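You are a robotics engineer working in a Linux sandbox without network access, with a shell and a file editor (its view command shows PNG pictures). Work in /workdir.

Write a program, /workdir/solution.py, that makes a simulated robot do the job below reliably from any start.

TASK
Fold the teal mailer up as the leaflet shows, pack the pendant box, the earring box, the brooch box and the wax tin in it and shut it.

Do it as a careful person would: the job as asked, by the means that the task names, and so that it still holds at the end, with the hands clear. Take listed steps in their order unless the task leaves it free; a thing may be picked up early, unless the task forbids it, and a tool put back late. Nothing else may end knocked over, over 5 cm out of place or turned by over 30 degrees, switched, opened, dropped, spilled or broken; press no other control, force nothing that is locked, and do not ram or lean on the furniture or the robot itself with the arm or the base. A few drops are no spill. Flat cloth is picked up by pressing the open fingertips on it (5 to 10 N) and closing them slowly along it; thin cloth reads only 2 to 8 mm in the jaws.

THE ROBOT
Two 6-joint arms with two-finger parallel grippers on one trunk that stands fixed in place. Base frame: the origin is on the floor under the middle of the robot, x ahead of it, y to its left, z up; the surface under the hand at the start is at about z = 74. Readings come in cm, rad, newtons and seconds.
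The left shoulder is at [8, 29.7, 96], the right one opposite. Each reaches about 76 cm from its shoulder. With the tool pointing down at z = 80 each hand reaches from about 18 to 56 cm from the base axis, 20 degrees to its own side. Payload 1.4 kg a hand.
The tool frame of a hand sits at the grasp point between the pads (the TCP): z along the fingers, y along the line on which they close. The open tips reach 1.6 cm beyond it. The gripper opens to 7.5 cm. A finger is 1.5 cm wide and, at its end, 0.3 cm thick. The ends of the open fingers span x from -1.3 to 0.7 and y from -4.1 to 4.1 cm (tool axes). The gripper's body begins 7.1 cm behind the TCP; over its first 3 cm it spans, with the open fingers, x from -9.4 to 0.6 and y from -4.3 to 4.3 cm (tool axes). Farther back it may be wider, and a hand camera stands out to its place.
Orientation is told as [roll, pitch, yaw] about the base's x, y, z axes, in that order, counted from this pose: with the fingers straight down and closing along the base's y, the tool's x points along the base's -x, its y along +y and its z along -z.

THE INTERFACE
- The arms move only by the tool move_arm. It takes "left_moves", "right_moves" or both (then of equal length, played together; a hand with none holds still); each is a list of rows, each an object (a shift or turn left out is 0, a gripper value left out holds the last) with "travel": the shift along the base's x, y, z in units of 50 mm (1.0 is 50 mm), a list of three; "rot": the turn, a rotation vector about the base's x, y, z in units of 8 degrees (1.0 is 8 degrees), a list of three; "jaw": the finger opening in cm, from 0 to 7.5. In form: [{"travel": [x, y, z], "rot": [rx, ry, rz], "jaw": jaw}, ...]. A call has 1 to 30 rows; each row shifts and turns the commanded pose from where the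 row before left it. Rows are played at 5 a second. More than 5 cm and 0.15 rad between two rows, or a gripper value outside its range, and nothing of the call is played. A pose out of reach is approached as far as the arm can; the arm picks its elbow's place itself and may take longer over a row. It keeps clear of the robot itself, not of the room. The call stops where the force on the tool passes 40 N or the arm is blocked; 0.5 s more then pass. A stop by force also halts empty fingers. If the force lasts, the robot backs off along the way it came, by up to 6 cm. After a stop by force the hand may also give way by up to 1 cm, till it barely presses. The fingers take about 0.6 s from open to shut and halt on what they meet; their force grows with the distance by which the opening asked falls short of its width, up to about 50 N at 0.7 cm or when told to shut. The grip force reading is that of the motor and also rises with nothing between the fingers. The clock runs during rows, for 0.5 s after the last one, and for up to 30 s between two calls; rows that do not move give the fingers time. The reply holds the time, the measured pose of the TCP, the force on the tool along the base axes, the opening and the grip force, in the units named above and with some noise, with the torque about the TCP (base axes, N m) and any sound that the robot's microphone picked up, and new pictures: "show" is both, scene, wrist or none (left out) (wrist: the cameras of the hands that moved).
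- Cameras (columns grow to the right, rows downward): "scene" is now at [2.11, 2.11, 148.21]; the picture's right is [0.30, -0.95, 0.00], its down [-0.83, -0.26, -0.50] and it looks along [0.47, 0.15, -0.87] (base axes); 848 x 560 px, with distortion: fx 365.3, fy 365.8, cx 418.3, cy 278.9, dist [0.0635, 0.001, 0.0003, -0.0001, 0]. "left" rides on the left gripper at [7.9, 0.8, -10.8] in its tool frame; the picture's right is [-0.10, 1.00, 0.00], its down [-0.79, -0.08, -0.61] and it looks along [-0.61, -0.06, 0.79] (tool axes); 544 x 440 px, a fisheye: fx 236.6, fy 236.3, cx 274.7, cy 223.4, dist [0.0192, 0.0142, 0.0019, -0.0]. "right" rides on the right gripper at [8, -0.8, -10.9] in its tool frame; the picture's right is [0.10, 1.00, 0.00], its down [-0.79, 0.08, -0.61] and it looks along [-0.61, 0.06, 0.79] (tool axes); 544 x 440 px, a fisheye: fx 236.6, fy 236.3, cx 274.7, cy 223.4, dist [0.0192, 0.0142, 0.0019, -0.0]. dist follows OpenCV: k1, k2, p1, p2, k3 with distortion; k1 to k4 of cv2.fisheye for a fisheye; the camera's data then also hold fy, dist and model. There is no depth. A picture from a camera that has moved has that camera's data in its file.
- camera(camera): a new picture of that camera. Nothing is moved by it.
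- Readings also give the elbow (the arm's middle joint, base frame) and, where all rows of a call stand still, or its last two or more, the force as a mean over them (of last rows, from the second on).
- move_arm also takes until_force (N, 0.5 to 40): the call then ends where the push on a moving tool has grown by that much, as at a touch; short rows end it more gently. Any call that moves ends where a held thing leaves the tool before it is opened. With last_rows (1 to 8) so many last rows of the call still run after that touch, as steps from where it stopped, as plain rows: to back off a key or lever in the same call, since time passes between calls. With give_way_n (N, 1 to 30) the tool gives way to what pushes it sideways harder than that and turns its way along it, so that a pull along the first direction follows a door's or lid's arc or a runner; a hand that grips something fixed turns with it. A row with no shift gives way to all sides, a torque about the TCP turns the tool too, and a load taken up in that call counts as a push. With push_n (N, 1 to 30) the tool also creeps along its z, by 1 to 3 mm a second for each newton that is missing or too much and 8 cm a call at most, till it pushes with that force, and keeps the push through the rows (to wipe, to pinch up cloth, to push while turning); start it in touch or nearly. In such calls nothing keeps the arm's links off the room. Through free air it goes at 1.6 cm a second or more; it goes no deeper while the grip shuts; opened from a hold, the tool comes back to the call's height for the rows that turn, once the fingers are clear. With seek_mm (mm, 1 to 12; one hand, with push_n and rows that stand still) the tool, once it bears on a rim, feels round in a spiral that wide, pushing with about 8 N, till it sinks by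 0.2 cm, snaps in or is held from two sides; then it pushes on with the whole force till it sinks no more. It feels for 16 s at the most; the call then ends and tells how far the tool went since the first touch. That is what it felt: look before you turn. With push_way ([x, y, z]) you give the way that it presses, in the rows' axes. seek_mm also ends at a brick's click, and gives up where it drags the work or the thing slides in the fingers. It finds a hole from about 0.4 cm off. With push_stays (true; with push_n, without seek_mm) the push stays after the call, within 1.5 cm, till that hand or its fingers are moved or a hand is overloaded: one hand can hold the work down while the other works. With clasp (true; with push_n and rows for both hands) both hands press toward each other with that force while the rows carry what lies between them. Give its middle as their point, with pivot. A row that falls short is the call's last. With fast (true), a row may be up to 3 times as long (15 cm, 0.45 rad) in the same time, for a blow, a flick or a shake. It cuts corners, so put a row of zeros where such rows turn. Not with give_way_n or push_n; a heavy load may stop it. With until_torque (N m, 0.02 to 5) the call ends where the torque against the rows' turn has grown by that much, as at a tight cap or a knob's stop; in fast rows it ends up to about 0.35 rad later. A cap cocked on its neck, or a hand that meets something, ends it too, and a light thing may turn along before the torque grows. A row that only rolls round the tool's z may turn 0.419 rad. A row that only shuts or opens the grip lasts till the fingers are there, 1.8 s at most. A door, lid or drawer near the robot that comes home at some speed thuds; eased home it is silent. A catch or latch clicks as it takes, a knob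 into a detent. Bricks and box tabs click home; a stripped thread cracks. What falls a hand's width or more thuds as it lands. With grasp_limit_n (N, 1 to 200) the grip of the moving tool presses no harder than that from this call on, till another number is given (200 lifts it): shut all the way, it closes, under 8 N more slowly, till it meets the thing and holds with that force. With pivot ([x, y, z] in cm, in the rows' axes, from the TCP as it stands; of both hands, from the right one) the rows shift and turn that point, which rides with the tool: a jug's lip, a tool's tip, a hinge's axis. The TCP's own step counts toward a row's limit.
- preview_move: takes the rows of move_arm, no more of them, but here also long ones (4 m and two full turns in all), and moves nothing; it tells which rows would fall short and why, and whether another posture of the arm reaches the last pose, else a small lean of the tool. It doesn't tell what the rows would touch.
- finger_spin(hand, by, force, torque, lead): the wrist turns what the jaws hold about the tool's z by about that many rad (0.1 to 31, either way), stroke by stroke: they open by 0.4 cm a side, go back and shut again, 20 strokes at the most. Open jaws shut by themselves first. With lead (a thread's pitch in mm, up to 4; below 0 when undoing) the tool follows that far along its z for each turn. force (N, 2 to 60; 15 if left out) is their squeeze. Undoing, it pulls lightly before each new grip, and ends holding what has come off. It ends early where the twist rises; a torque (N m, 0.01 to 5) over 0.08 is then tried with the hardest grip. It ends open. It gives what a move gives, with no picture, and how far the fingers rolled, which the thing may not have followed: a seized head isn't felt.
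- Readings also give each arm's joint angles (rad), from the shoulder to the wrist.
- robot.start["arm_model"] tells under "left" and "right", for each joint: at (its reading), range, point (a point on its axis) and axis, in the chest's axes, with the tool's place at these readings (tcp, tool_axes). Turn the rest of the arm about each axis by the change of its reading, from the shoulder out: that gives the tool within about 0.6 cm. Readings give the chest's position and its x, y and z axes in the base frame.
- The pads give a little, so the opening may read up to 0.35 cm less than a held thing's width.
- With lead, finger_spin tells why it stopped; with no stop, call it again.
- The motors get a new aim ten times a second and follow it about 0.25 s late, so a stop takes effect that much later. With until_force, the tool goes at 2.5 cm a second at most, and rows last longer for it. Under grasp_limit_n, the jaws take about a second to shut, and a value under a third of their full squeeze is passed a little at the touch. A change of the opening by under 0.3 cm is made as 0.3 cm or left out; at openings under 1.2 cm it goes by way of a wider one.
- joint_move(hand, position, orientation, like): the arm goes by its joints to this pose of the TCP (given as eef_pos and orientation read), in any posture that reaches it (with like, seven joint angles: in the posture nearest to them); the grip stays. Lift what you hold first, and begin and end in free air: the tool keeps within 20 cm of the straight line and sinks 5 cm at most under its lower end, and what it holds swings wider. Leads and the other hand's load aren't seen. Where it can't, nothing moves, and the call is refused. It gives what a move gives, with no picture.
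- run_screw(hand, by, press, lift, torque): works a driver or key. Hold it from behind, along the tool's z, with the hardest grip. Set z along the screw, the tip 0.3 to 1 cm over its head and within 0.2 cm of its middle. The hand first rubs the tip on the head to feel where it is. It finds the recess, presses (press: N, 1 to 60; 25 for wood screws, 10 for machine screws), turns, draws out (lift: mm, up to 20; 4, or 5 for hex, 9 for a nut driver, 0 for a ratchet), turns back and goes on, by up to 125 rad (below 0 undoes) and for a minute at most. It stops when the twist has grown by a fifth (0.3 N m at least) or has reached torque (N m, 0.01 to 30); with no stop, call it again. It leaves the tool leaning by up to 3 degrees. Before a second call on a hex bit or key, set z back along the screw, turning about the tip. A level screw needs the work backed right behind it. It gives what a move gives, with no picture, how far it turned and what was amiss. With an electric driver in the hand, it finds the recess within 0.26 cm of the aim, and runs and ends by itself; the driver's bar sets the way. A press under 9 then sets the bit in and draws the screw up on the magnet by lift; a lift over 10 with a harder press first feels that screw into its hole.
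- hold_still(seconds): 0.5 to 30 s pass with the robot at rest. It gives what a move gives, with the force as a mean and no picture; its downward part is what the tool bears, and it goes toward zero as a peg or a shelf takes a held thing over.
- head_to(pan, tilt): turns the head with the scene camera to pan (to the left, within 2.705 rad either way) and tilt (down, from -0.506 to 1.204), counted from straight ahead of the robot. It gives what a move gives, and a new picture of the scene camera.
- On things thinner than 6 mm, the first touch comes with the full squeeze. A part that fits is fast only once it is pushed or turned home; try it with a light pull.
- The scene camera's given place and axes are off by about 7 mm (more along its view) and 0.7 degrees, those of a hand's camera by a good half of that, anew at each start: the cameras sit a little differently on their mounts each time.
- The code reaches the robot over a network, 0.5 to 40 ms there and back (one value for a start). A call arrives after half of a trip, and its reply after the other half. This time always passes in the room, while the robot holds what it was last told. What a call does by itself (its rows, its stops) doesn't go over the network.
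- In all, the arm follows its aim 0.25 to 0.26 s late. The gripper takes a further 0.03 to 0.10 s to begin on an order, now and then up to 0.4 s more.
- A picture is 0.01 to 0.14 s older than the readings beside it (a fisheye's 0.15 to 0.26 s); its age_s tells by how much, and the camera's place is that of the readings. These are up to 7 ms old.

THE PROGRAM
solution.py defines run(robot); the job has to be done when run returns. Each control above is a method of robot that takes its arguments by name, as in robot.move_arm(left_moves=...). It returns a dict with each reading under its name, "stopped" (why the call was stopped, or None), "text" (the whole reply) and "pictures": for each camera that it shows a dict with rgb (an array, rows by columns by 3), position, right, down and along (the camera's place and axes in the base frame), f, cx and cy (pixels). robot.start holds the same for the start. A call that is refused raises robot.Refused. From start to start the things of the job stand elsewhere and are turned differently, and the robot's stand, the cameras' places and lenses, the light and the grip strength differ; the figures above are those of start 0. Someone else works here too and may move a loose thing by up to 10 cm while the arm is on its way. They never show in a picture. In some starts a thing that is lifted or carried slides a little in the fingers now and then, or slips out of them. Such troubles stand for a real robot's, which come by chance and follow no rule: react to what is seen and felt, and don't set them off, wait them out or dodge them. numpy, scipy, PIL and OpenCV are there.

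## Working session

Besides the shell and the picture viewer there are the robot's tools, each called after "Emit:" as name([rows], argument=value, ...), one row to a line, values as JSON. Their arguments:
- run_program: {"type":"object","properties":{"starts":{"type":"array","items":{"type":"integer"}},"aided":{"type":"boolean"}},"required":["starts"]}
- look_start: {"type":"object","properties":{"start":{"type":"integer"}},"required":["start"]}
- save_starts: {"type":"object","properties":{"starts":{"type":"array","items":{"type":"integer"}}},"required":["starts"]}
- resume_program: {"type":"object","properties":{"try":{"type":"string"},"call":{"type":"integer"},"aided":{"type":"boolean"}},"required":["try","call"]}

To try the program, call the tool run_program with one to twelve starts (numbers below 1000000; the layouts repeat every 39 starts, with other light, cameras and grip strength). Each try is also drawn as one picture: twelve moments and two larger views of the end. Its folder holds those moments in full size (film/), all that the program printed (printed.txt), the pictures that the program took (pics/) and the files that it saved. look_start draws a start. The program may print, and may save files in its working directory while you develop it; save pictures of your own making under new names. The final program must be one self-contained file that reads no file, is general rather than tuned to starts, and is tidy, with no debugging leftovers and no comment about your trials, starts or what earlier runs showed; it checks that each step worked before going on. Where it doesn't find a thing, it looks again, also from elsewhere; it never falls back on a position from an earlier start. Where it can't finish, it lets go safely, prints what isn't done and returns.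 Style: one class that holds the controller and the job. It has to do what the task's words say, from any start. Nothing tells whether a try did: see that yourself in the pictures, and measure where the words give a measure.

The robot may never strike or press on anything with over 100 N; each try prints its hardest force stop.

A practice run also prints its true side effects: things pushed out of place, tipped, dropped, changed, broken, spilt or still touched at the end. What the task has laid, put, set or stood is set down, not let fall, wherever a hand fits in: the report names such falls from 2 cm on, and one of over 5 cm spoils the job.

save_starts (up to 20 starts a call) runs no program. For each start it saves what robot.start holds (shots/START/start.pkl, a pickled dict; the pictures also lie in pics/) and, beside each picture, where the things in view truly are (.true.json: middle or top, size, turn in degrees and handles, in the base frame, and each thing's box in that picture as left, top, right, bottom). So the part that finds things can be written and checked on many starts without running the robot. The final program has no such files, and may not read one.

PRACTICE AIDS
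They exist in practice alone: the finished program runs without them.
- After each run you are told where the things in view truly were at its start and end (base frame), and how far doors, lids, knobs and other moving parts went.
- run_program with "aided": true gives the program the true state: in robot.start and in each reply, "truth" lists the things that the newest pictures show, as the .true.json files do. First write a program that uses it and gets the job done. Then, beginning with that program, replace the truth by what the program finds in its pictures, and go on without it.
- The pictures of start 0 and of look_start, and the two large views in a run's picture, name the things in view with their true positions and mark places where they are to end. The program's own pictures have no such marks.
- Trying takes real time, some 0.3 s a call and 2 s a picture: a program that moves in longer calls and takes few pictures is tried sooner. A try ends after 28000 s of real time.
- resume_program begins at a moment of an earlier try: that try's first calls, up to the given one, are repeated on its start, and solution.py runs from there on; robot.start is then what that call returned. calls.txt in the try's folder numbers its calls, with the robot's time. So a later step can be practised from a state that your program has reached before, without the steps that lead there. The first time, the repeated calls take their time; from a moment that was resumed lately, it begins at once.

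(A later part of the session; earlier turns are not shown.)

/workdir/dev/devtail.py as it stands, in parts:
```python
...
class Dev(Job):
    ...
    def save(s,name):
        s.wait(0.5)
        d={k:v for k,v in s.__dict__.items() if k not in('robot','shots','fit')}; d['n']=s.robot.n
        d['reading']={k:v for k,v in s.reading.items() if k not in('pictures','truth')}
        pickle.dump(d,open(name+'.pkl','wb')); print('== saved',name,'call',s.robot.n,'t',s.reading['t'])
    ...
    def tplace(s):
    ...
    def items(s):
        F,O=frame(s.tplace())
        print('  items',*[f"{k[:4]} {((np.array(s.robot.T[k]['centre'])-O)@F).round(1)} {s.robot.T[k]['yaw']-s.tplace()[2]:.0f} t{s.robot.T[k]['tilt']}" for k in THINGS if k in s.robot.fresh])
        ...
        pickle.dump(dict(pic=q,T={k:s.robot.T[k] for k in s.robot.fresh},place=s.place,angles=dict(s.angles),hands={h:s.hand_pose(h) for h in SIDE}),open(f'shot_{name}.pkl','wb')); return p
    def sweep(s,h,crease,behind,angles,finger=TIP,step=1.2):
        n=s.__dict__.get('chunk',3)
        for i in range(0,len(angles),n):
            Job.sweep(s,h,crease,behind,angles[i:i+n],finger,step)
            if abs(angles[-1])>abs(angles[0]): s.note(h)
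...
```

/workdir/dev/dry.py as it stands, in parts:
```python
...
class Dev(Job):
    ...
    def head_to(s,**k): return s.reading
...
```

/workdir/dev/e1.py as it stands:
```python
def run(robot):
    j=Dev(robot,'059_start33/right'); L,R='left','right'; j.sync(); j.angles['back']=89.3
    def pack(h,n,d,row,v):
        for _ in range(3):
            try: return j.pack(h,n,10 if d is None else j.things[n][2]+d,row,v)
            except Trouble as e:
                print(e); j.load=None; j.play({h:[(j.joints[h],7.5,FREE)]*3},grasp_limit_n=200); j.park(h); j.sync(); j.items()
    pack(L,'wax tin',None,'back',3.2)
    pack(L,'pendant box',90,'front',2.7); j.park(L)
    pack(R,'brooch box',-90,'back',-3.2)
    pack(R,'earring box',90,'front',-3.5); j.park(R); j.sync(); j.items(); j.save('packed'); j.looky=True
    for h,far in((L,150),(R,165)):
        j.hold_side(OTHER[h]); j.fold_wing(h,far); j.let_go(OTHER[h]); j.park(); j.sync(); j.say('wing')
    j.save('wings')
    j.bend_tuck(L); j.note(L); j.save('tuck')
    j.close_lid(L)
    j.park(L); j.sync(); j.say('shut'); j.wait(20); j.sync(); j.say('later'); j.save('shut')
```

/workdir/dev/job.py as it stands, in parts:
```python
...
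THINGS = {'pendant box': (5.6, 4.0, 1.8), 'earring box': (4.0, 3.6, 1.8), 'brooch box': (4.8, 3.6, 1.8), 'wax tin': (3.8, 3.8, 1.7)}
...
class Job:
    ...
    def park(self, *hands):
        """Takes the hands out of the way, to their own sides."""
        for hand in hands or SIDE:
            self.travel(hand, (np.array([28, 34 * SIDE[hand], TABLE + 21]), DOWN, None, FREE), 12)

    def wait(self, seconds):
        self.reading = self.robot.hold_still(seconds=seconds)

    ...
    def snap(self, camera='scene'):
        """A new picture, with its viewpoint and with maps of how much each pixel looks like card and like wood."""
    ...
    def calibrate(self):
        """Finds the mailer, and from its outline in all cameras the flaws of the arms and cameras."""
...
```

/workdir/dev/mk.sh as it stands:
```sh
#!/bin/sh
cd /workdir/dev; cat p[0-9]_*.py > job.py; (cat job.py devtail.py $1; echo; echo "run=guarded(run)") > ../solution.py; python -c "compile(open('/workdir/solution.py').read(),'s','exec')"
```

```bash
cd /workdir; ls shots | head -50; ls shots/0 shots/0/pics; ls runs | tail -25; ls runs/061_start33 runs/061_start33/pics | head -80; cat shots/0/pics/*scene.true.json | head -120
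```

```text
0
1
10
11
12
13
14
15
16
17
18
19
2
20
21
22
23
24
25
26
27
28
29
3
30
31
32
33
34
35
36
37
38
4
5
6
7
8
9
shots/0:
pics
start.pkl

shots/0/pics:
000_left.json
000_left.png
000_left.true.json
000_right.json
000_right.png
000_right.true.json
000_scene.json
000_scene.png
000_scene.true.json
037_start33
038_start33
039_start33
040_start33
041_start33
042_start33
043_start33
044_start33
045_start33
046_start33
047_start33
048_start33
049_start33
050_start33
051_start33
052_start33
053_start33
054_start33
055_start33
056_start33
057_start33
058_start33
059_start33
060_start33
061_start33
runs/061_start33:
calls.txt
film
film.png
packed.pkl
pics
printed.txt
shut.pkl
solution.py
tuck.pkl
wings.pkl

runs/061_start33/pics:
353_scene.json
353_scene.png
357_scene.json
357_scene.png
361_scene.json
361_scene.png
367_scene.json
367_scene.png
371_scene.json
371_scene.png
378_scene.json
378_scene.png
382_scene.json
382_scene.png
388_scene.json
388_scene.png
392_scene.json
392_scene.png
396_scene.json
396_scene.png
402_scene.json
402_scene.png
404_scene.json
404_scene.png
410_scene.json
410_scene.png
415_scene.json
415_scene.png
417_scene.json
417_scene.png
423_scene.json
423_scene.png
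429_scene.json
429_scene.png
433_scene.json
433_scene.png
437_scene.json
437_scene.png
439_scene.json
439_scene.png
441_scene.json
441_scene.png
443_scene.json
443_scene.png
445_scene.json
445_scene.png
447_scene.json
447_scene.png
449_scene.json
449_scene.png
451_scene.json
451_scene.png
453_scene.json
453_scene.png
455_scene.json
455_scene.png
457_scene.json
457_scene.png
459_scene.json
459_scene.png
461_scene.json
461_scene.png
463_scene.json
463_scene.png
465_scene.json
465_scene.png
468_scene.json
{"time_s": 0.0, "things": [{"name": "teal mailer", "centre": [36.8, 8.3, 74.1], "size": [17.6, 10.3, 0.3], "yaw": -95.0, "tilt": 0, "foot_top_z": [74.0, 74.3], "box": [394, 270, 478, 336]}, {"name": "pendant box", "centre": [53.7, 33.1, 74.9], "size": [5.6, 4.0, 1.8], "yaw": 94.0, "tilt": 0, "foot_top_z": [74.0, 75.8], "box": [352, 205, 378, 225]}, {"name": "teal mailer inside", "top": [37.2, 8.3, 74.3], "size": [13.2, 7.6], "yaw": -95.0}, {"name": "earring box", "centre": [40.8, -16.0, 74.9], "size": [4.0, 3.6, 1.8], "yaw": -132.0, "tilt": 0, "foot_top_z": [74.0, 75.8], "box": [551, 313, 567, 327]}, {"name": "brooch box", "centre": [50.2, -15.8, 74.9], "size": [4.8, 3.6, 1.8], "yaw": 177.0, "tilt": 0, "foot_top_z": [74.0, 75.8]}, {"name": "wax tin", "centre": [46.0, 35.4, 74.8], "size": [3.8, 3.8, 1.7], "yaw": 90.0, "tilt": 0, "foot_top_z": [74.0, 75.7], "box": [336, 228, 352, 245]}, {"name": "teal mailer right front ear", "centre": [28.3, -1.8, 74.1], "handles": [[28.6, -3.5, 74.1]], "moves": "turns", "axis": [-1.0, 0.08, 0.0], "pivot": [28.3, 0.5, 74.1], "now": -0.0, "shut_open": [90.0, 0.0], "box": [461, 336, 489, 360]}, {"name": "teal mailer right wall top", "centre": [35.7, -6.1, 74.1], "moves": "turns", "axis": [-1.0, 0.08, 0.0], "pivot": [35.7, -5.8, 74.1], "now":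 -0.0, "shut_open": [90.0, 0.0], "box": [494, 305, 510, 345]}, {"name": "teal mailer right outer wall", "centre": [35.9, -3.2, 74.1], "moves": "turns", "axis": [-1.0, 0.08, 0.0], "pivot": [36.1, -0.5, 74.1], "now": -0.0, "shut_open": [90.0, 0.0], "box": [470, 296, 508, 346]}, {"name": "teal mailer right inner wall", "centre": [35.4, -9.0, 74.1], "handles": [[35.3, -10.9, 74.1]], "moves": "turns", "axis": [-1.0, 0.08, 0.0], "pivot": [35.6, -6.5, 74.1], "now": -0.0, "shut_open": [90.0, 0.0], "box": [497, 306, 532, 349]}, {"name": "teal mailer front wall", "centre": [29.1, 8.9, 74.1], "moves": "turns", "axis": [0.08, 1.0, 0.0], "pivot": [31.7, 8.7, 74.1], "now": 0.0, "shut_open": [90.0, 0.0], "box": [386, 307, 469, 357]}, {"name": "teal mailer left front ear", "centre": [30.1, 19.6, 74.1], "handles": [[30.6, 21.3, 74.1]], "moves": "turns", "axis": [1.0, -0.08, 0.0], "pivot": [29.7, 17.4, 74.1], "now": -0.0, "shut_open": [90.0, 0.0], "box": [370, 301, 395, 326]}, {"name": "teal mailer right back ear", "centre": [43.6, -3.0, 74.1], "handles": [[43.1, -4.7, 74.1]], "moves": "turns", "axis": [-1.0, 0.08, 0.0], "pivot": [44.0, -0.8, 74.1], "now": 0.0, "shut_open": [90.0, 0.0], "box": [489, 278, 499, 300]}, {"name": "teal mailer left inner wall", "centre": [38.2, 25.6, 74.1], "handles": [[38.4, 27.5, 74.1]], "moves": "turns", "axis": [1.0, -0.08, 0.0], "pivot": [38.0, 23.1, 74.1], "now": -0.0, "shut_open": [90.0, 0.0], "box": [352, 256, 389, 296]}, {"name": "teal mailer left wall top", "centre": [38.0, 22.7, 74.1], "moves": "turns", "axis": [1.0, -0.08, 0.0], "pivot": [38.0, 22.4, 74.1], "now": -0.0, "shut_open": [90.0, 0.0], "box": [371, 262, 391, 298]}, {"name": "teal mailer left outer wall", "centre": [37.8, 19.8, 74.1], "moves": "turns", "axis": [1.0, -0.08, 0.0], "pivot": [37.5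, 17.1, 74.1], "now": -0.0, "shut_open": [90.0, 0.0], "box": [373, 262, 412, 307]}]}# notes (dev only)
```

```bash
cd /workdir/dev; cat sheet.py; cat geo.py | head -80
```

```text
import pickle,json,glob,sys
from job import *
def truth(n):
    f=glob.glob(f'/workdir/shots/{n}/**/*scene*.true.json',recursive=True)[0]; d=json.load(open(f)); d=d if isinstance(d,list) else d.get('things',d)
    return {t['name']:t for t in d}
def top(n,sc=3):
    st=pickle.load(open(f'/workdir/shots/{n}/start.pkl','rb')); p=dict(st['pictures']['scene'])
    p['eye']=(np.array(p['position']),upright(np.stack([p['right'],p['down'],p['along']],1)))
    X,Y=np.meshgrid(np.arange(95,5,-1/sc),np.arange(55,-60,-1/sc),indexing='ij'); im=sample(p['rgb'],project(p,np.stack([X,Y,X*0+74],-1))).copy()
    im=np.clip(im*1.4,0,255).astype(np.uint8)
    px=lambda x,y:(int((55-y)*sc),int((95-x)*sc))
    for x in(20,40,60,80): cv2.line(im,px(x,55),px(x,52),(255,255,255),1); cv2.line(im,px(x,1),px(x,-1),(255,255,255),1)
    T=truth(n)
    for k,c in(('pendant box',(0,0,255)),('wax tin',(255,0,0)),('earring box',(255,0,255)),('brooch box',(255,255,255))):
        if k in T: cv2.circle(im,px(*T[k]['centre'][:2]),int(2.8*sc),c,1)
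    m=T['teal mailer']; rot,o=frame([*m['centre'][:2],m['yaw']+90])
    for P in PANELS.values(): cv2.polylines(im,[np.array([px(*q) for q in P[3]@rot[:2,:2].T+o[:2]])],True,(0,255,255),1)
    cv2.putText(im,str(n),(3,16),0,.6,(255,255,0),2); return im
if __name__=='__main__':
    for k,ns in enumerate((range(0,20),range(20,39))):
        ims=[top(n) for n in ns]; ims+= [ims[0]*0]*(20-len(ims))
        cv2.imwrite(f'/tmp/sheet{k}.png',np.vstack([np.hstack(ims[i:i+5]) for i in range(0,20,5)])[...,::-1])
import pickle,numpy as np,cv2
from job import *
from scipy.spatial import cKDTree, ConvexHull
np.set_printoptions(precision=1,suppress=True,linewidth=200)
class FR:
    start=pickle.load(open('/workdir/shots/33/start.pkl','rb'))
J=Job(FR); J.place=np.array([42.,0,0])
def hull_pts(V,ds=0.45):
    V=np.array(V,float); out=[]
    for a,b,c in V[ConvexHull(V).simplices]:
        n=int(max(np.linalg.norm(b-a),np.linalg.norm(c-a),np.linalg.norm(c-b))/ds)+1
        i,k=np.mgrid[:n+1,:n+1].reshape(2,-1); m=i+k<=n; out.append(a+np.outer(i[m]/n,b-a)+np.outer(k[m]/n,c-a))
    P=np.vstack(out); return P[np.unique(np.round(P/(ds*.7)),axis=0,return_index=True)[1]]
def box(x,y,z): return [(a,b,c) for a in x for b in y for c in z]
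PROF=[(0.7,1.6),(-0.3,1.6),(-1.2,0.6),(-3.5,-2),(-6.2,-4.2),(-9.5,-5.5),(0.7,-5.5)]
th=lambda z:0.25+(1.6-z)*0.25
def slab(p): return hull_pts([(x,y,z) for x,z in p for y in(0,th(z))],.35)
FING=np.vstack([slab([(0.7,1.6),(-.3,1.6),(-3.5,-2),(.7,-2)]),slab([(.7,-2),(-3.5,-2),(-6.2,-4.2),(.7,-4.2)]),slab([(.7,-4.2),(-6.2,-4.2),(-9.5,-5.5),(.7,-5.5)]),hull_pts(box((-9.5,.7),(0,2.0),(-5.5,-7.1)),.6)])
cyl=lambda c,r,z0,z1:[(c+r*cos(a),r*sin(a),z) for a in range(0,360,30) for z in(z0,z1)]
BODY=np.vstack([hull_pts(box((-9.4,.6),(-4.3,4.3),(-7.1,-9.3)),.7),hull_pts(cyl(-4.4,3,-9,-17),.8)])
CAM=np.vstack([hull_pts(box((6.6,9.6),(-1.4,1.4),(-9.6,-12.8)),.7),hull_pts(box((-2,7),(-.5,.5),(-11,-12)),.7)])
def sph(c,r,n=60):
    k=np.arange(n)+.5; ph=np.arccos(1-2*k/n); t=np.pi*(1+5**.5)*k
    return c+r*np.c_[np.cos(t)*np.sin(ph),np.sin(t)*np.sin(ph),np.cos(ph)]
def caps(a,b,r): return np.vstack([sph(a+(b-a)*k,r) for k in np.linspace(0,1,int(np.linalg.norm(b-a)/2)+2)])
def parts(h,pose,q=None):
    tcp,R,jaw=pose[:3]; jaw=jaw or 0; q,sp=J.inverse(h,tcp,R); _,_,P,A=J.forward(h,q)
    W=P[5]+A[5]*((P[4]-P[5])@A[5]); o=(P[4]-W)/np.linalg.norm(P[4]-W)
    d={'fA':(FING+[0,jaw/2,0])@R.T+tcp,'fB':((FING+[0,jaw/2,0])*[1,-1,1])@R.T+tcp,'body':BODY@R.T+tcp,'cam':(CAM+[0,.8*SIDE[h],0])@R.T+tcp,
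       'wrist':np.vstack([caps(W,W+o*5.5,3.2),caps(W+o*4,P[3]+o*1,3.2),caps(P[3]-A[3]*1,P[3]+A[3]*1,3.6)]),'fore':caps(P[2],P[3],3.6),'upper':caps(P[1],P[2],4.8)}
    return d,sp,q
def panel_d(X,name,poses):
    rot,sh=poses[name]; F,O=frame(J.place); L=((X-O)@F-sh)@rot; poly=PANELS[name][3]
    a=poly[None]; b=np.roll(poly,-1,0)[None]; p=L[:,None,:2]
    t=np.clip(((p-a)*(b-a)).sum(2)/((b-a)**2).sum(2),0,1); d=np.linalg.norm(p-a-t[...,None]*(b-a),axis=2).min(1)
    ins=(((a[...,1]>p[...,1])!=(b[...,1]>p[...,1]))&(p[...,0]<a[...,0]+(p[...,1]-a[...,1])*(b[...,0]-a[...,0])/(b[...,1]-a[...,1]+1e-12))).sum(1)%2==1
    return np.hypot(np.where(ins,0,d),L[:,2]-CARD/2)-CARD/2
def plate(X): return np.hypot(np.maximum(X[:,0]-16.5,0),np.maximum(np.abs(X[:,2]-84.2)-2.8,0)).min()
def both(**k):
    o={}
    for n,v in k.items():
        n=n.replace('_',' ')
        if n in PANELS: o[n]=v
        else: o['left '+n]=v; o['right '+n]=v
    return o
def check(L=None,R=None,angles={},lim=1.0,skip=(),tag=''):
    poses=fold(angles); out=[]; D={}
    for h,p in(('left',L),('right',R)):
        if p is None: continue
        d,sp,q=parts(h,p); D[h]=d; s=f'{h[0].upper()}: spare {sp:.2f}'
        for k in('fA','fB','body','cam','wrist'):
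            z=d[k][:,2].min()-TABLE
            if z<lim and k[0]!='f': s+=f' {k}/table {z:.1f}'
            if plate(d[k])<2.5: s+=f' {k}/plate {plate(d[k]):.1f}'
        for n in PANELS:
            if n in skip: continue
            c=min((panel_d(d[k],n,poses).min(),k) for k in('fA','fB','body','cam','wrist'))
            if c[0]<lim: s+=f' {c[1]}/{n} {c[0]:.1f}'
        out.append(s)
    if len(D)==2:
        t={k:cKDTree(v) for k,v in D['right'].items()}
        c=min((t[b].query(D['left'][a][::2])[0].min(),a,b) for a in D['left'] for b in t); out.append('LR %.1f %s/%s'%c)
    print(tag,' | '.join(out)); return D
def view(D,angles,size=430,c=(2,0,7),sc=9):
    F,O=frame(J.place); poses=fold(angles); ims=[]
    for Rv in(np.array([[0,-1,0],[-1,0,0],[0,0,1.]]),np.array([[0,-1,0],[0,0,-1],[-1,0,0.]]),np.array([[-1,0,0],[0,0,-1],[0,1,0.]])):
        im=np.full((size,size,3),255,np.uint8); pr=lambda X:(((X-c)@Rv.T)[:,:2]*sc+size/2).astype(np.int32)
        for h,col in(('left',(200,60,60)),('right',(60,60,200))):
            for k,X in D.get(h,{}).items():
                for p in pr((X-O)@F): cv2.circle(im,tuple(map(int,p)),0,col if k[0]!='f' or k=='fore' else (0,0,0))
        for n in PANELS:
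            rot,sh=poses[n]; cv2.polylines(im,[pr(np.c_[PANELS[n][3],np.full(len(PANELS[n][3]),CARD/2)]@rot.T+sh)],True,(0,150,0),1)
        ims.append(im)
    return np.hstack(ims)
def P(h,pt,R,jaw=0,finger=TIP): return J.to_base(h,np.array(pt,float),R,jaw,finger=finger)

def clear(h,pose,angles,skip=(),other=None,sub=3):
    "smallest clearance and its name"
    q,sp=J.inverse(h,pose[0],pose[1])
    if sp<0.06: return (-9,'reach')
```

```bash
cd /workdir/dev; ./mk.sh e1.py; python sheet.py; cat ../runs/061_start33/pics/353_scene.json; ls ../runs/059_start33/pics | head -100 | tr '\n' ' '
```

```text
{"position": [2.44, -0.0, 148.22], "right": [-0.0001, -1.0, 0.0], "down": [-0.868, 0.0001, -0.4965], "along": [0.4965, 0.0, -0.868], "f": 388.4, "cx": 418.3, "cy": 278.9, "fy": 389.0, "dist": [0.0635, 0.001, 0.0003, -0.0001, 0], "model": "radial", "age_s": 0.051}278_scene.json 278_scene.png 280_scene.json 280_scene.png 282_scene.json 282_scene.png 285_scene.json 285_scene.png 289_scene.json 289_scene.png 291_scene.json 291_scene.png 299_scene.json 299_scene.png 301_scene.json 301_scene.png 303_scene.json 303_scene.png 305_scene.json 305_scene.png 307_scene.json 307_scene.png 309_scene.json 309_scene.png 313_scene.json 313_scene.png 315_scene.json 315_scene.png 319_scene.json 319_scene.png 322_scene.json 322_scene.png 324_scene.json 324_scene.png 326_scene.json 326_scene.png 333_scene.json 333_scene.png 335_scene.json 335_scene.png 339_scene.json 339_scene.png 343_scene.json 343_scene.png 345_scene.json 345_scene.png 
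```

View /tmp/sheet0.png

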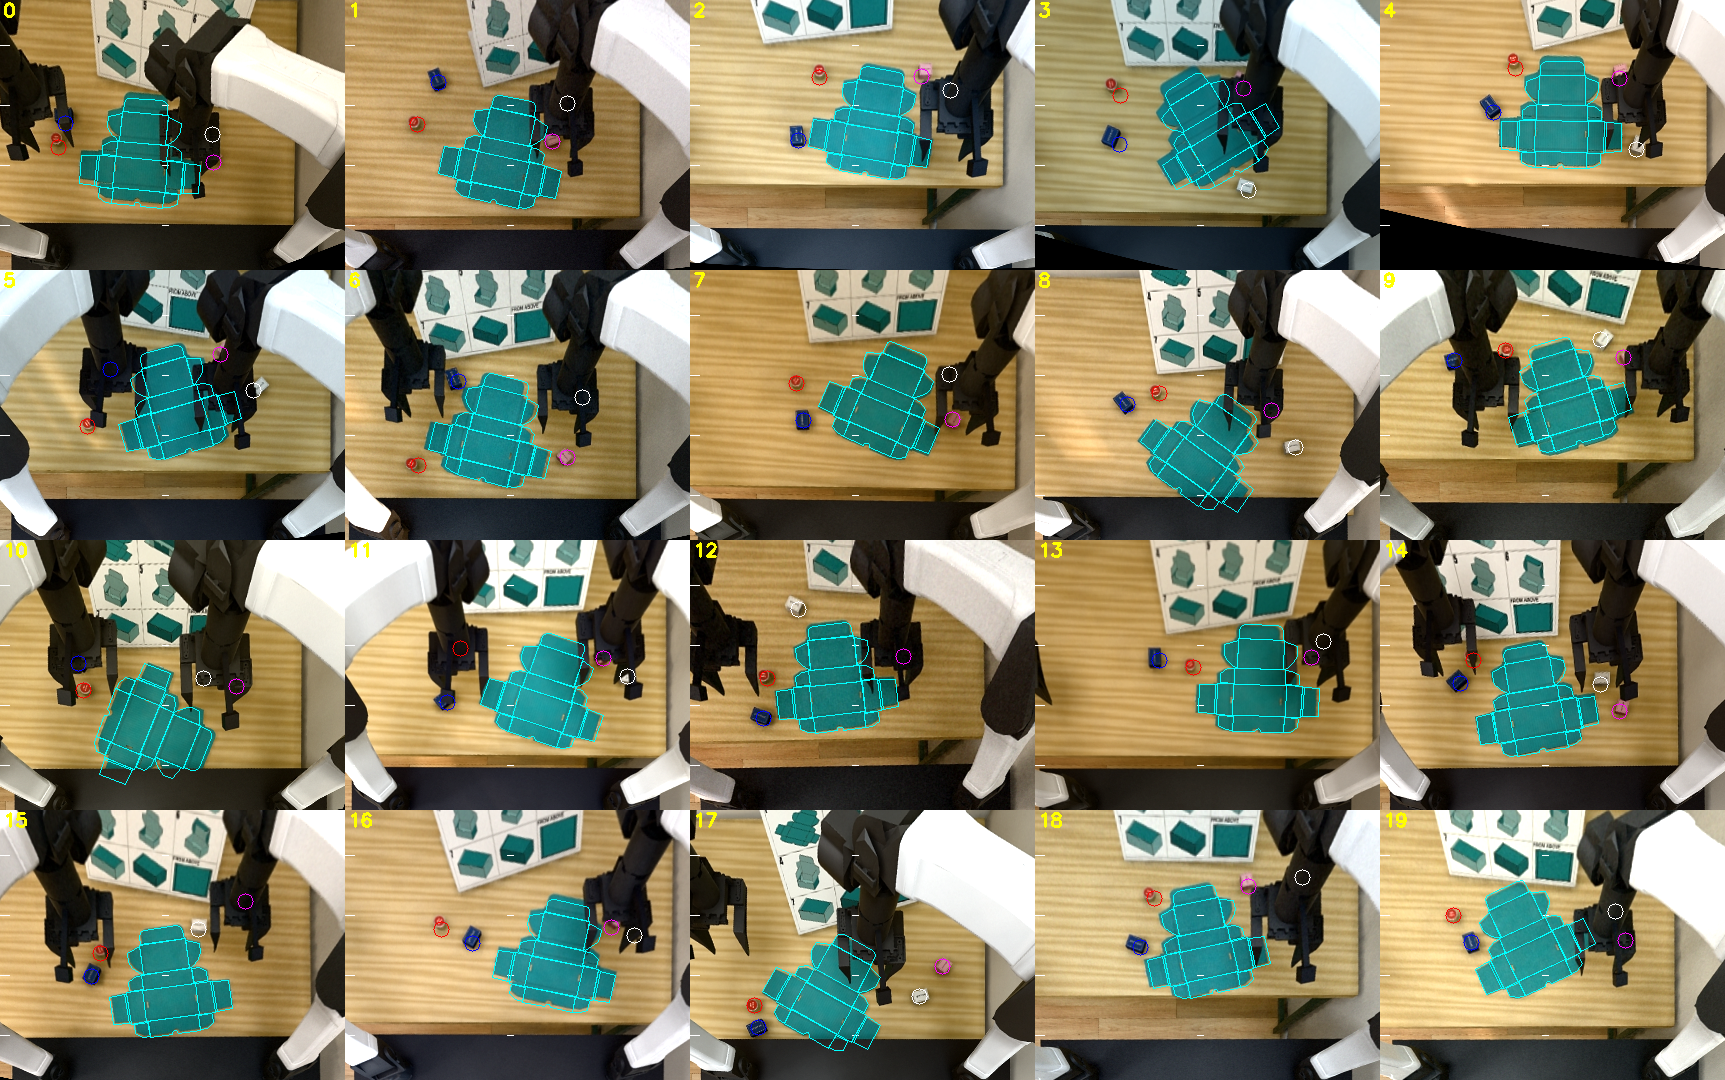

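View /tmp/sheet1.png

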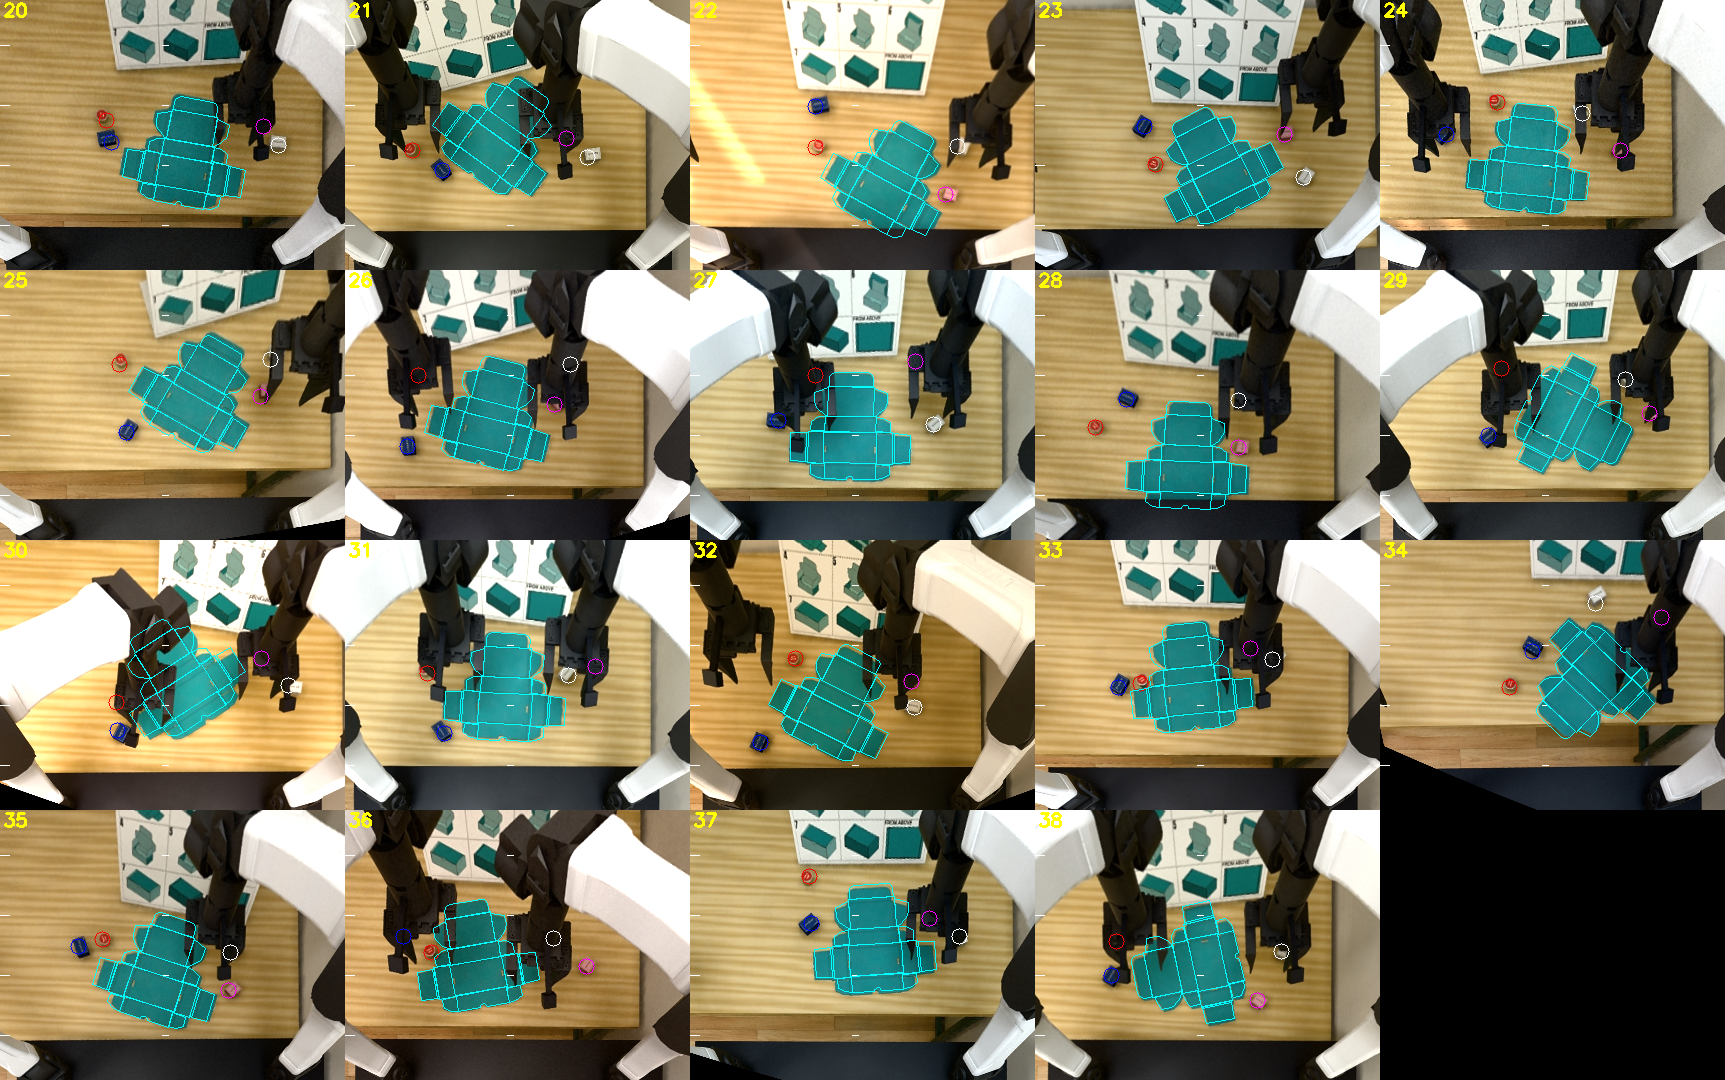

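```bash
cd /workdir/dev; ls ../runs/045_start33/pics | grep png | tr '\n' ' '; cat ../runs/045_start33/printed.txt | grep -E "saved|^[a-z]" | head -30; python - <<'E'
import cv2,numpy as np,glob
def crop(f): 
    im=cv2.imread(f); return cv2.resize(im[150:370,280:560],None,fx=2.2,fy=2.2,interpolation=cv2.INTER_CUBIC)
a=sorted(glob.glob('/workdir/runs/045_start33/pics/*scene.png'))
print(len(a))
fs=[a[i] for i in (2,3,6,7,9)]+['/workdir/runs/061_start33/pics/%d_scene.png'%i for i in (353,357,382,468)]
print(fs)
ims=[crop(f) for f in fs]
cv2.imwrite('/tmp/m.png',np.vstack([np.hstack(ims[i:i+3]) for i in (0,3,6)]))
E
```

```text
078_scene.png 090_scene.png 101_scene.png 122_scene.png 127_scene.png 132_scene.png 136_scene.png 147_scene.png 157_scene.png 171_scene.png 191_scene.png 209_scene.png 218_scene.png 220_scene.png 222_scene.png 224_scene.png 226_scene.png 229_scene.png 231_scene.png 233_scene.png 235_scene.png 239_scene.png 247_scene.png 249_scene.png 251_scene.png 253_scene.png 255_scene.png 258_scene.png 260_scene.png 262_scene.png 264_scene.png 268_scene.png back [95] RfrontE=1.4 Lwing=16.4 P [35.9  0.   2.8]
shoved [107] RfrontE=1.3 Lwing=16.4 P [41.4  0.3 -1.6]
== saved back call 108 t 208.5
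chains [126] RfrontE=1.2 Ltop=1.2 Rtop=1.3 Linner=8.7 Rinner=8.5 Lwing=16.4 P [41.4  0.2 -1.4]
front [138] LfrontE=-1.1 RfrontE=-1.1 Ltop=0.8 Rtop=1.1 Linner=8.8 Rinner=8.5 Lwing=16.3 P [41.9  0.3 -3.9]
== saved front call 139 t 276.2
ears [171] LfrontE=79.3 RfrontE=77.7 Ltop=0.7 Rtop=1.0 Linner=8.8 Rinner=8.6 Lwing=16.2 P [42.   0.2 -4.2]
== saved ears call 172 t 377.6
== saved left call 201 t 428.5
== saved right call 230 t 478.4
32
['/workdir/runs/045_start33/pics/101_scene.png', '/workdir/runs/045_start33/pics/122_scene.png', '/workdir/runs/045_start33/pics/136_scene.png', '/workdir/runs/045_start33/pics/147_scene.png', '/workdir/runs/045_start33/pics/171_scene.png', '/workdir/runs/061_start33/pics/353_scene.png', '/workdir/runs/061_start33/pics/357_scene.png', '/workdir/runs/061_start33/pics/382_scene.png', '/workdir/runs/061_start33/pics/468_scene.png']
```

View /tmp/m.png

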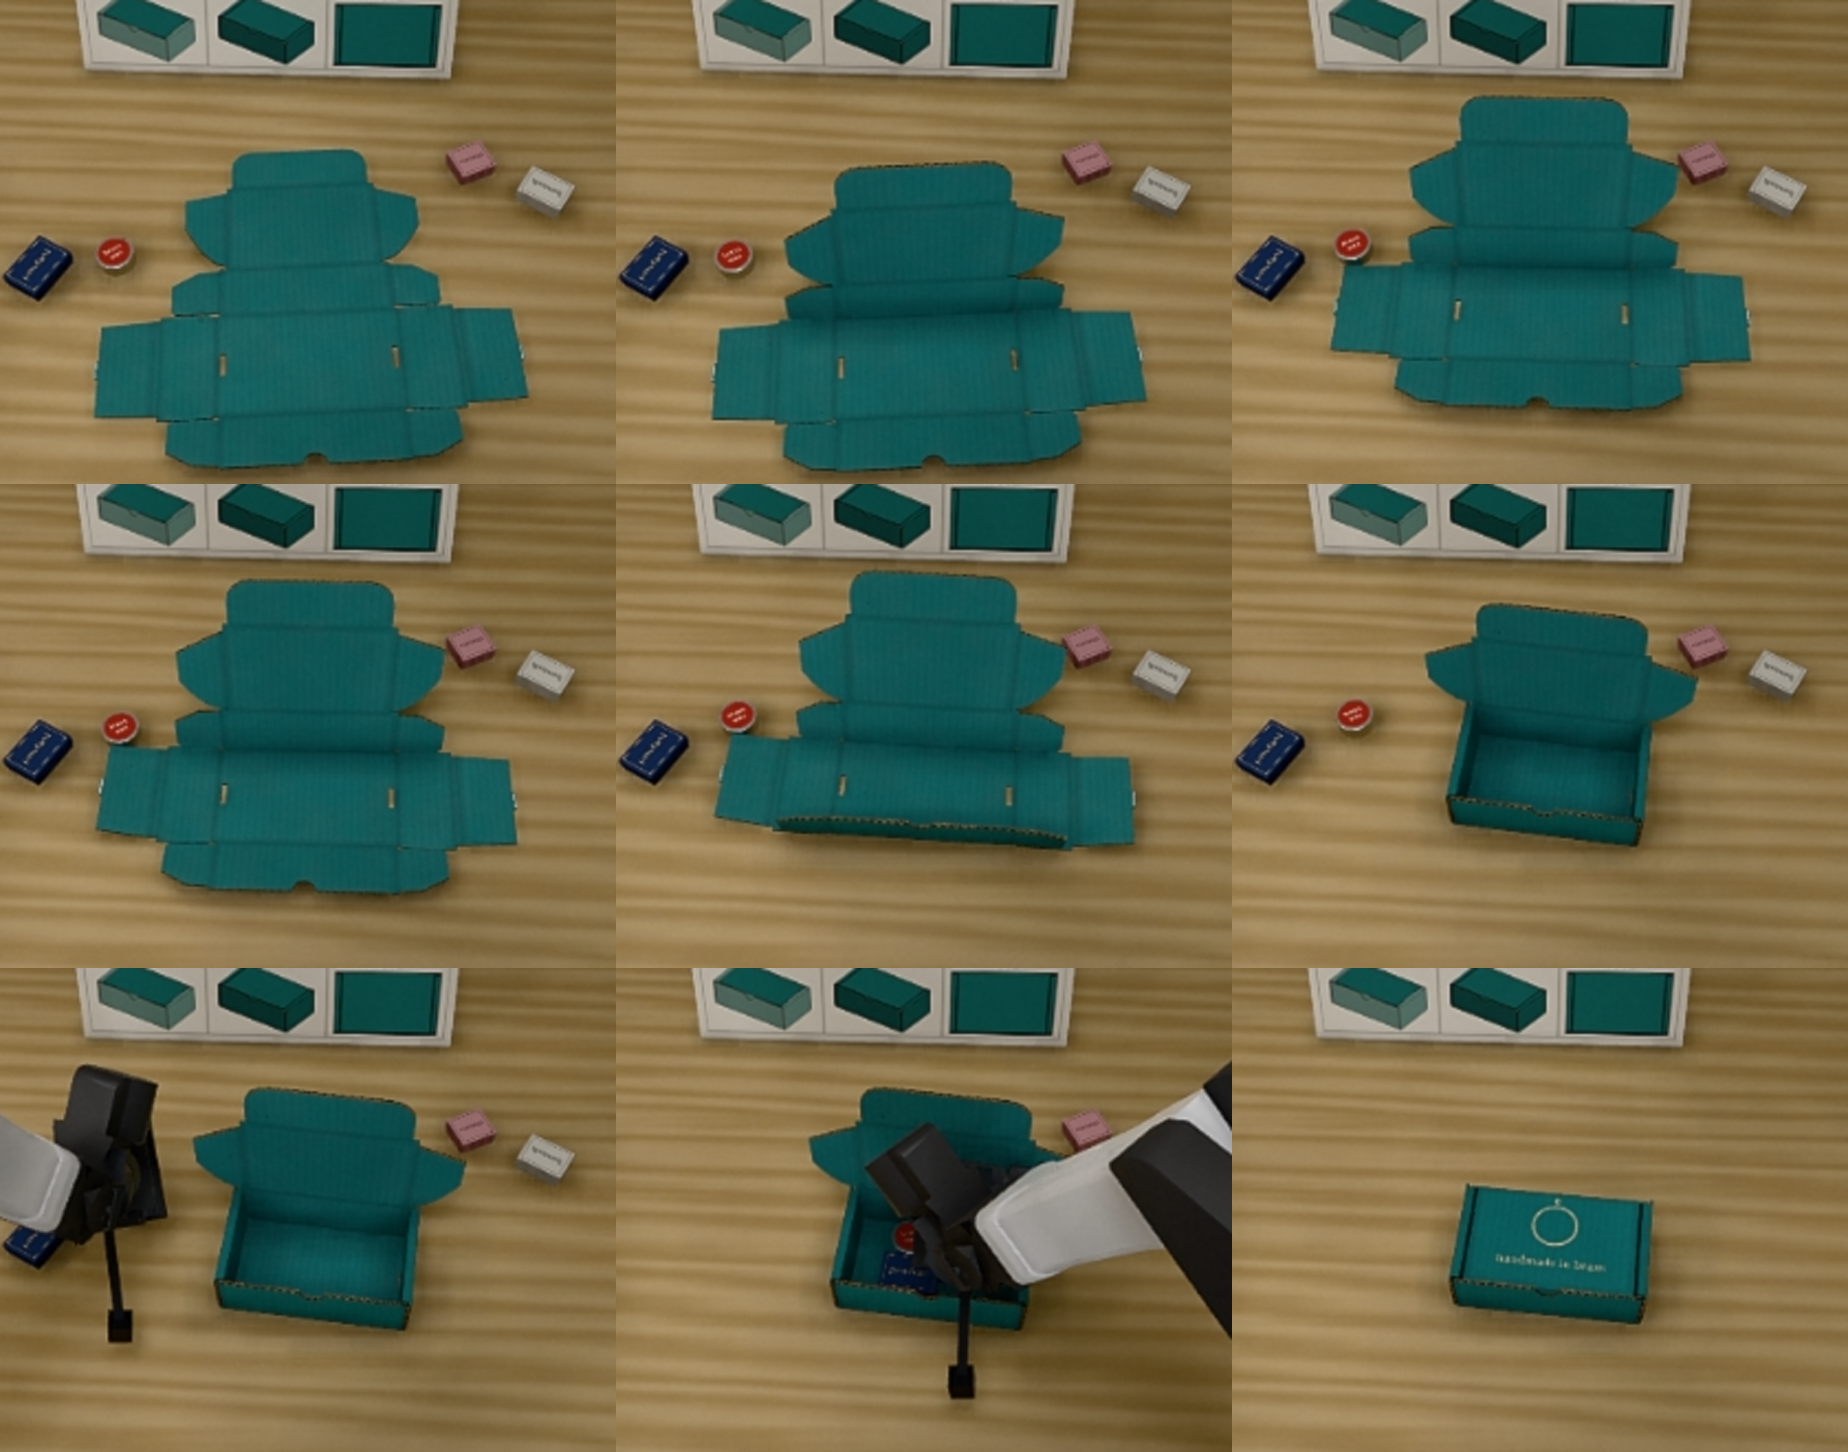

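```bash
cd /workdir/dev; df -h /workdir | tail -1; du -sh ../runs; python - <<'E'
import re
s=open('devtail.py').read()
s=s.replace('''    def sweep(s,h,crease''','''    def record(s,name,pics):
        qs=[{k:(cv2.imencode('.png',v)[1] if k=='rgb' else v) for k,v in p.items() if k not in('teal','wood','card')} for p in pics]
        pickle.dump(dict(pics=qs,T={k:s.robot.T[k] for k in s.robot.fresh},all=dict(s.robot.T),place=s.place,angles=dict(s.angles),flaws=s.flaws,scene_flaws=s.scene_flaws,arm=s.arm,things=dict(s.things)),open(f'rec_{name}.pkl','wb'))
    def sweep(s,h,crease''',1)
open('devtail.py','w').write(s)
E
cat > e2.py <<'E'
def run(robot):
    j=Dev(robot); T0=dict(j.robot.T)
    j.reading=j.robot.head_to(pan=0,tilt=1.05); j.park(); j.wait(0.5)
    j.record('first',[j.snap('left'),j.snap('right'),j.snap()]); T1=dict(j.robot.T)
    seen=[]; snap=j.snap
    def spy(c='scene'):
        p=snap(c); seen.append(p); return p
    j.snap=spy; t=time.process_time(); ok=j.calibrate(); j.snap=snap; j.record('views',seen)
    print('cal',ok,j.place,'true',j.tplace(),'cpu',round(time.process_time()-t,1),'views',len(seen))
    j.wait(0.5); j.record('parked',[j.snap('left'),j.snap('right'),j.snap()]); j.save('cal')
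    for k,t in j.robot.T.items():
        if k in T0 and 'centre' in t and (k in THINGS or k=='teal mailer') and np.abs(np.subtract(t['centre'],T0[k]['centre'])).max()>.15: print('MOVED',k,T0[k]['centre'],T1[k]['centre'],t['centre'])
E
./mk.sh e2.py
```

```text
/dev/vda        252G  2.3G   79G   3% /
693M	../runs
```

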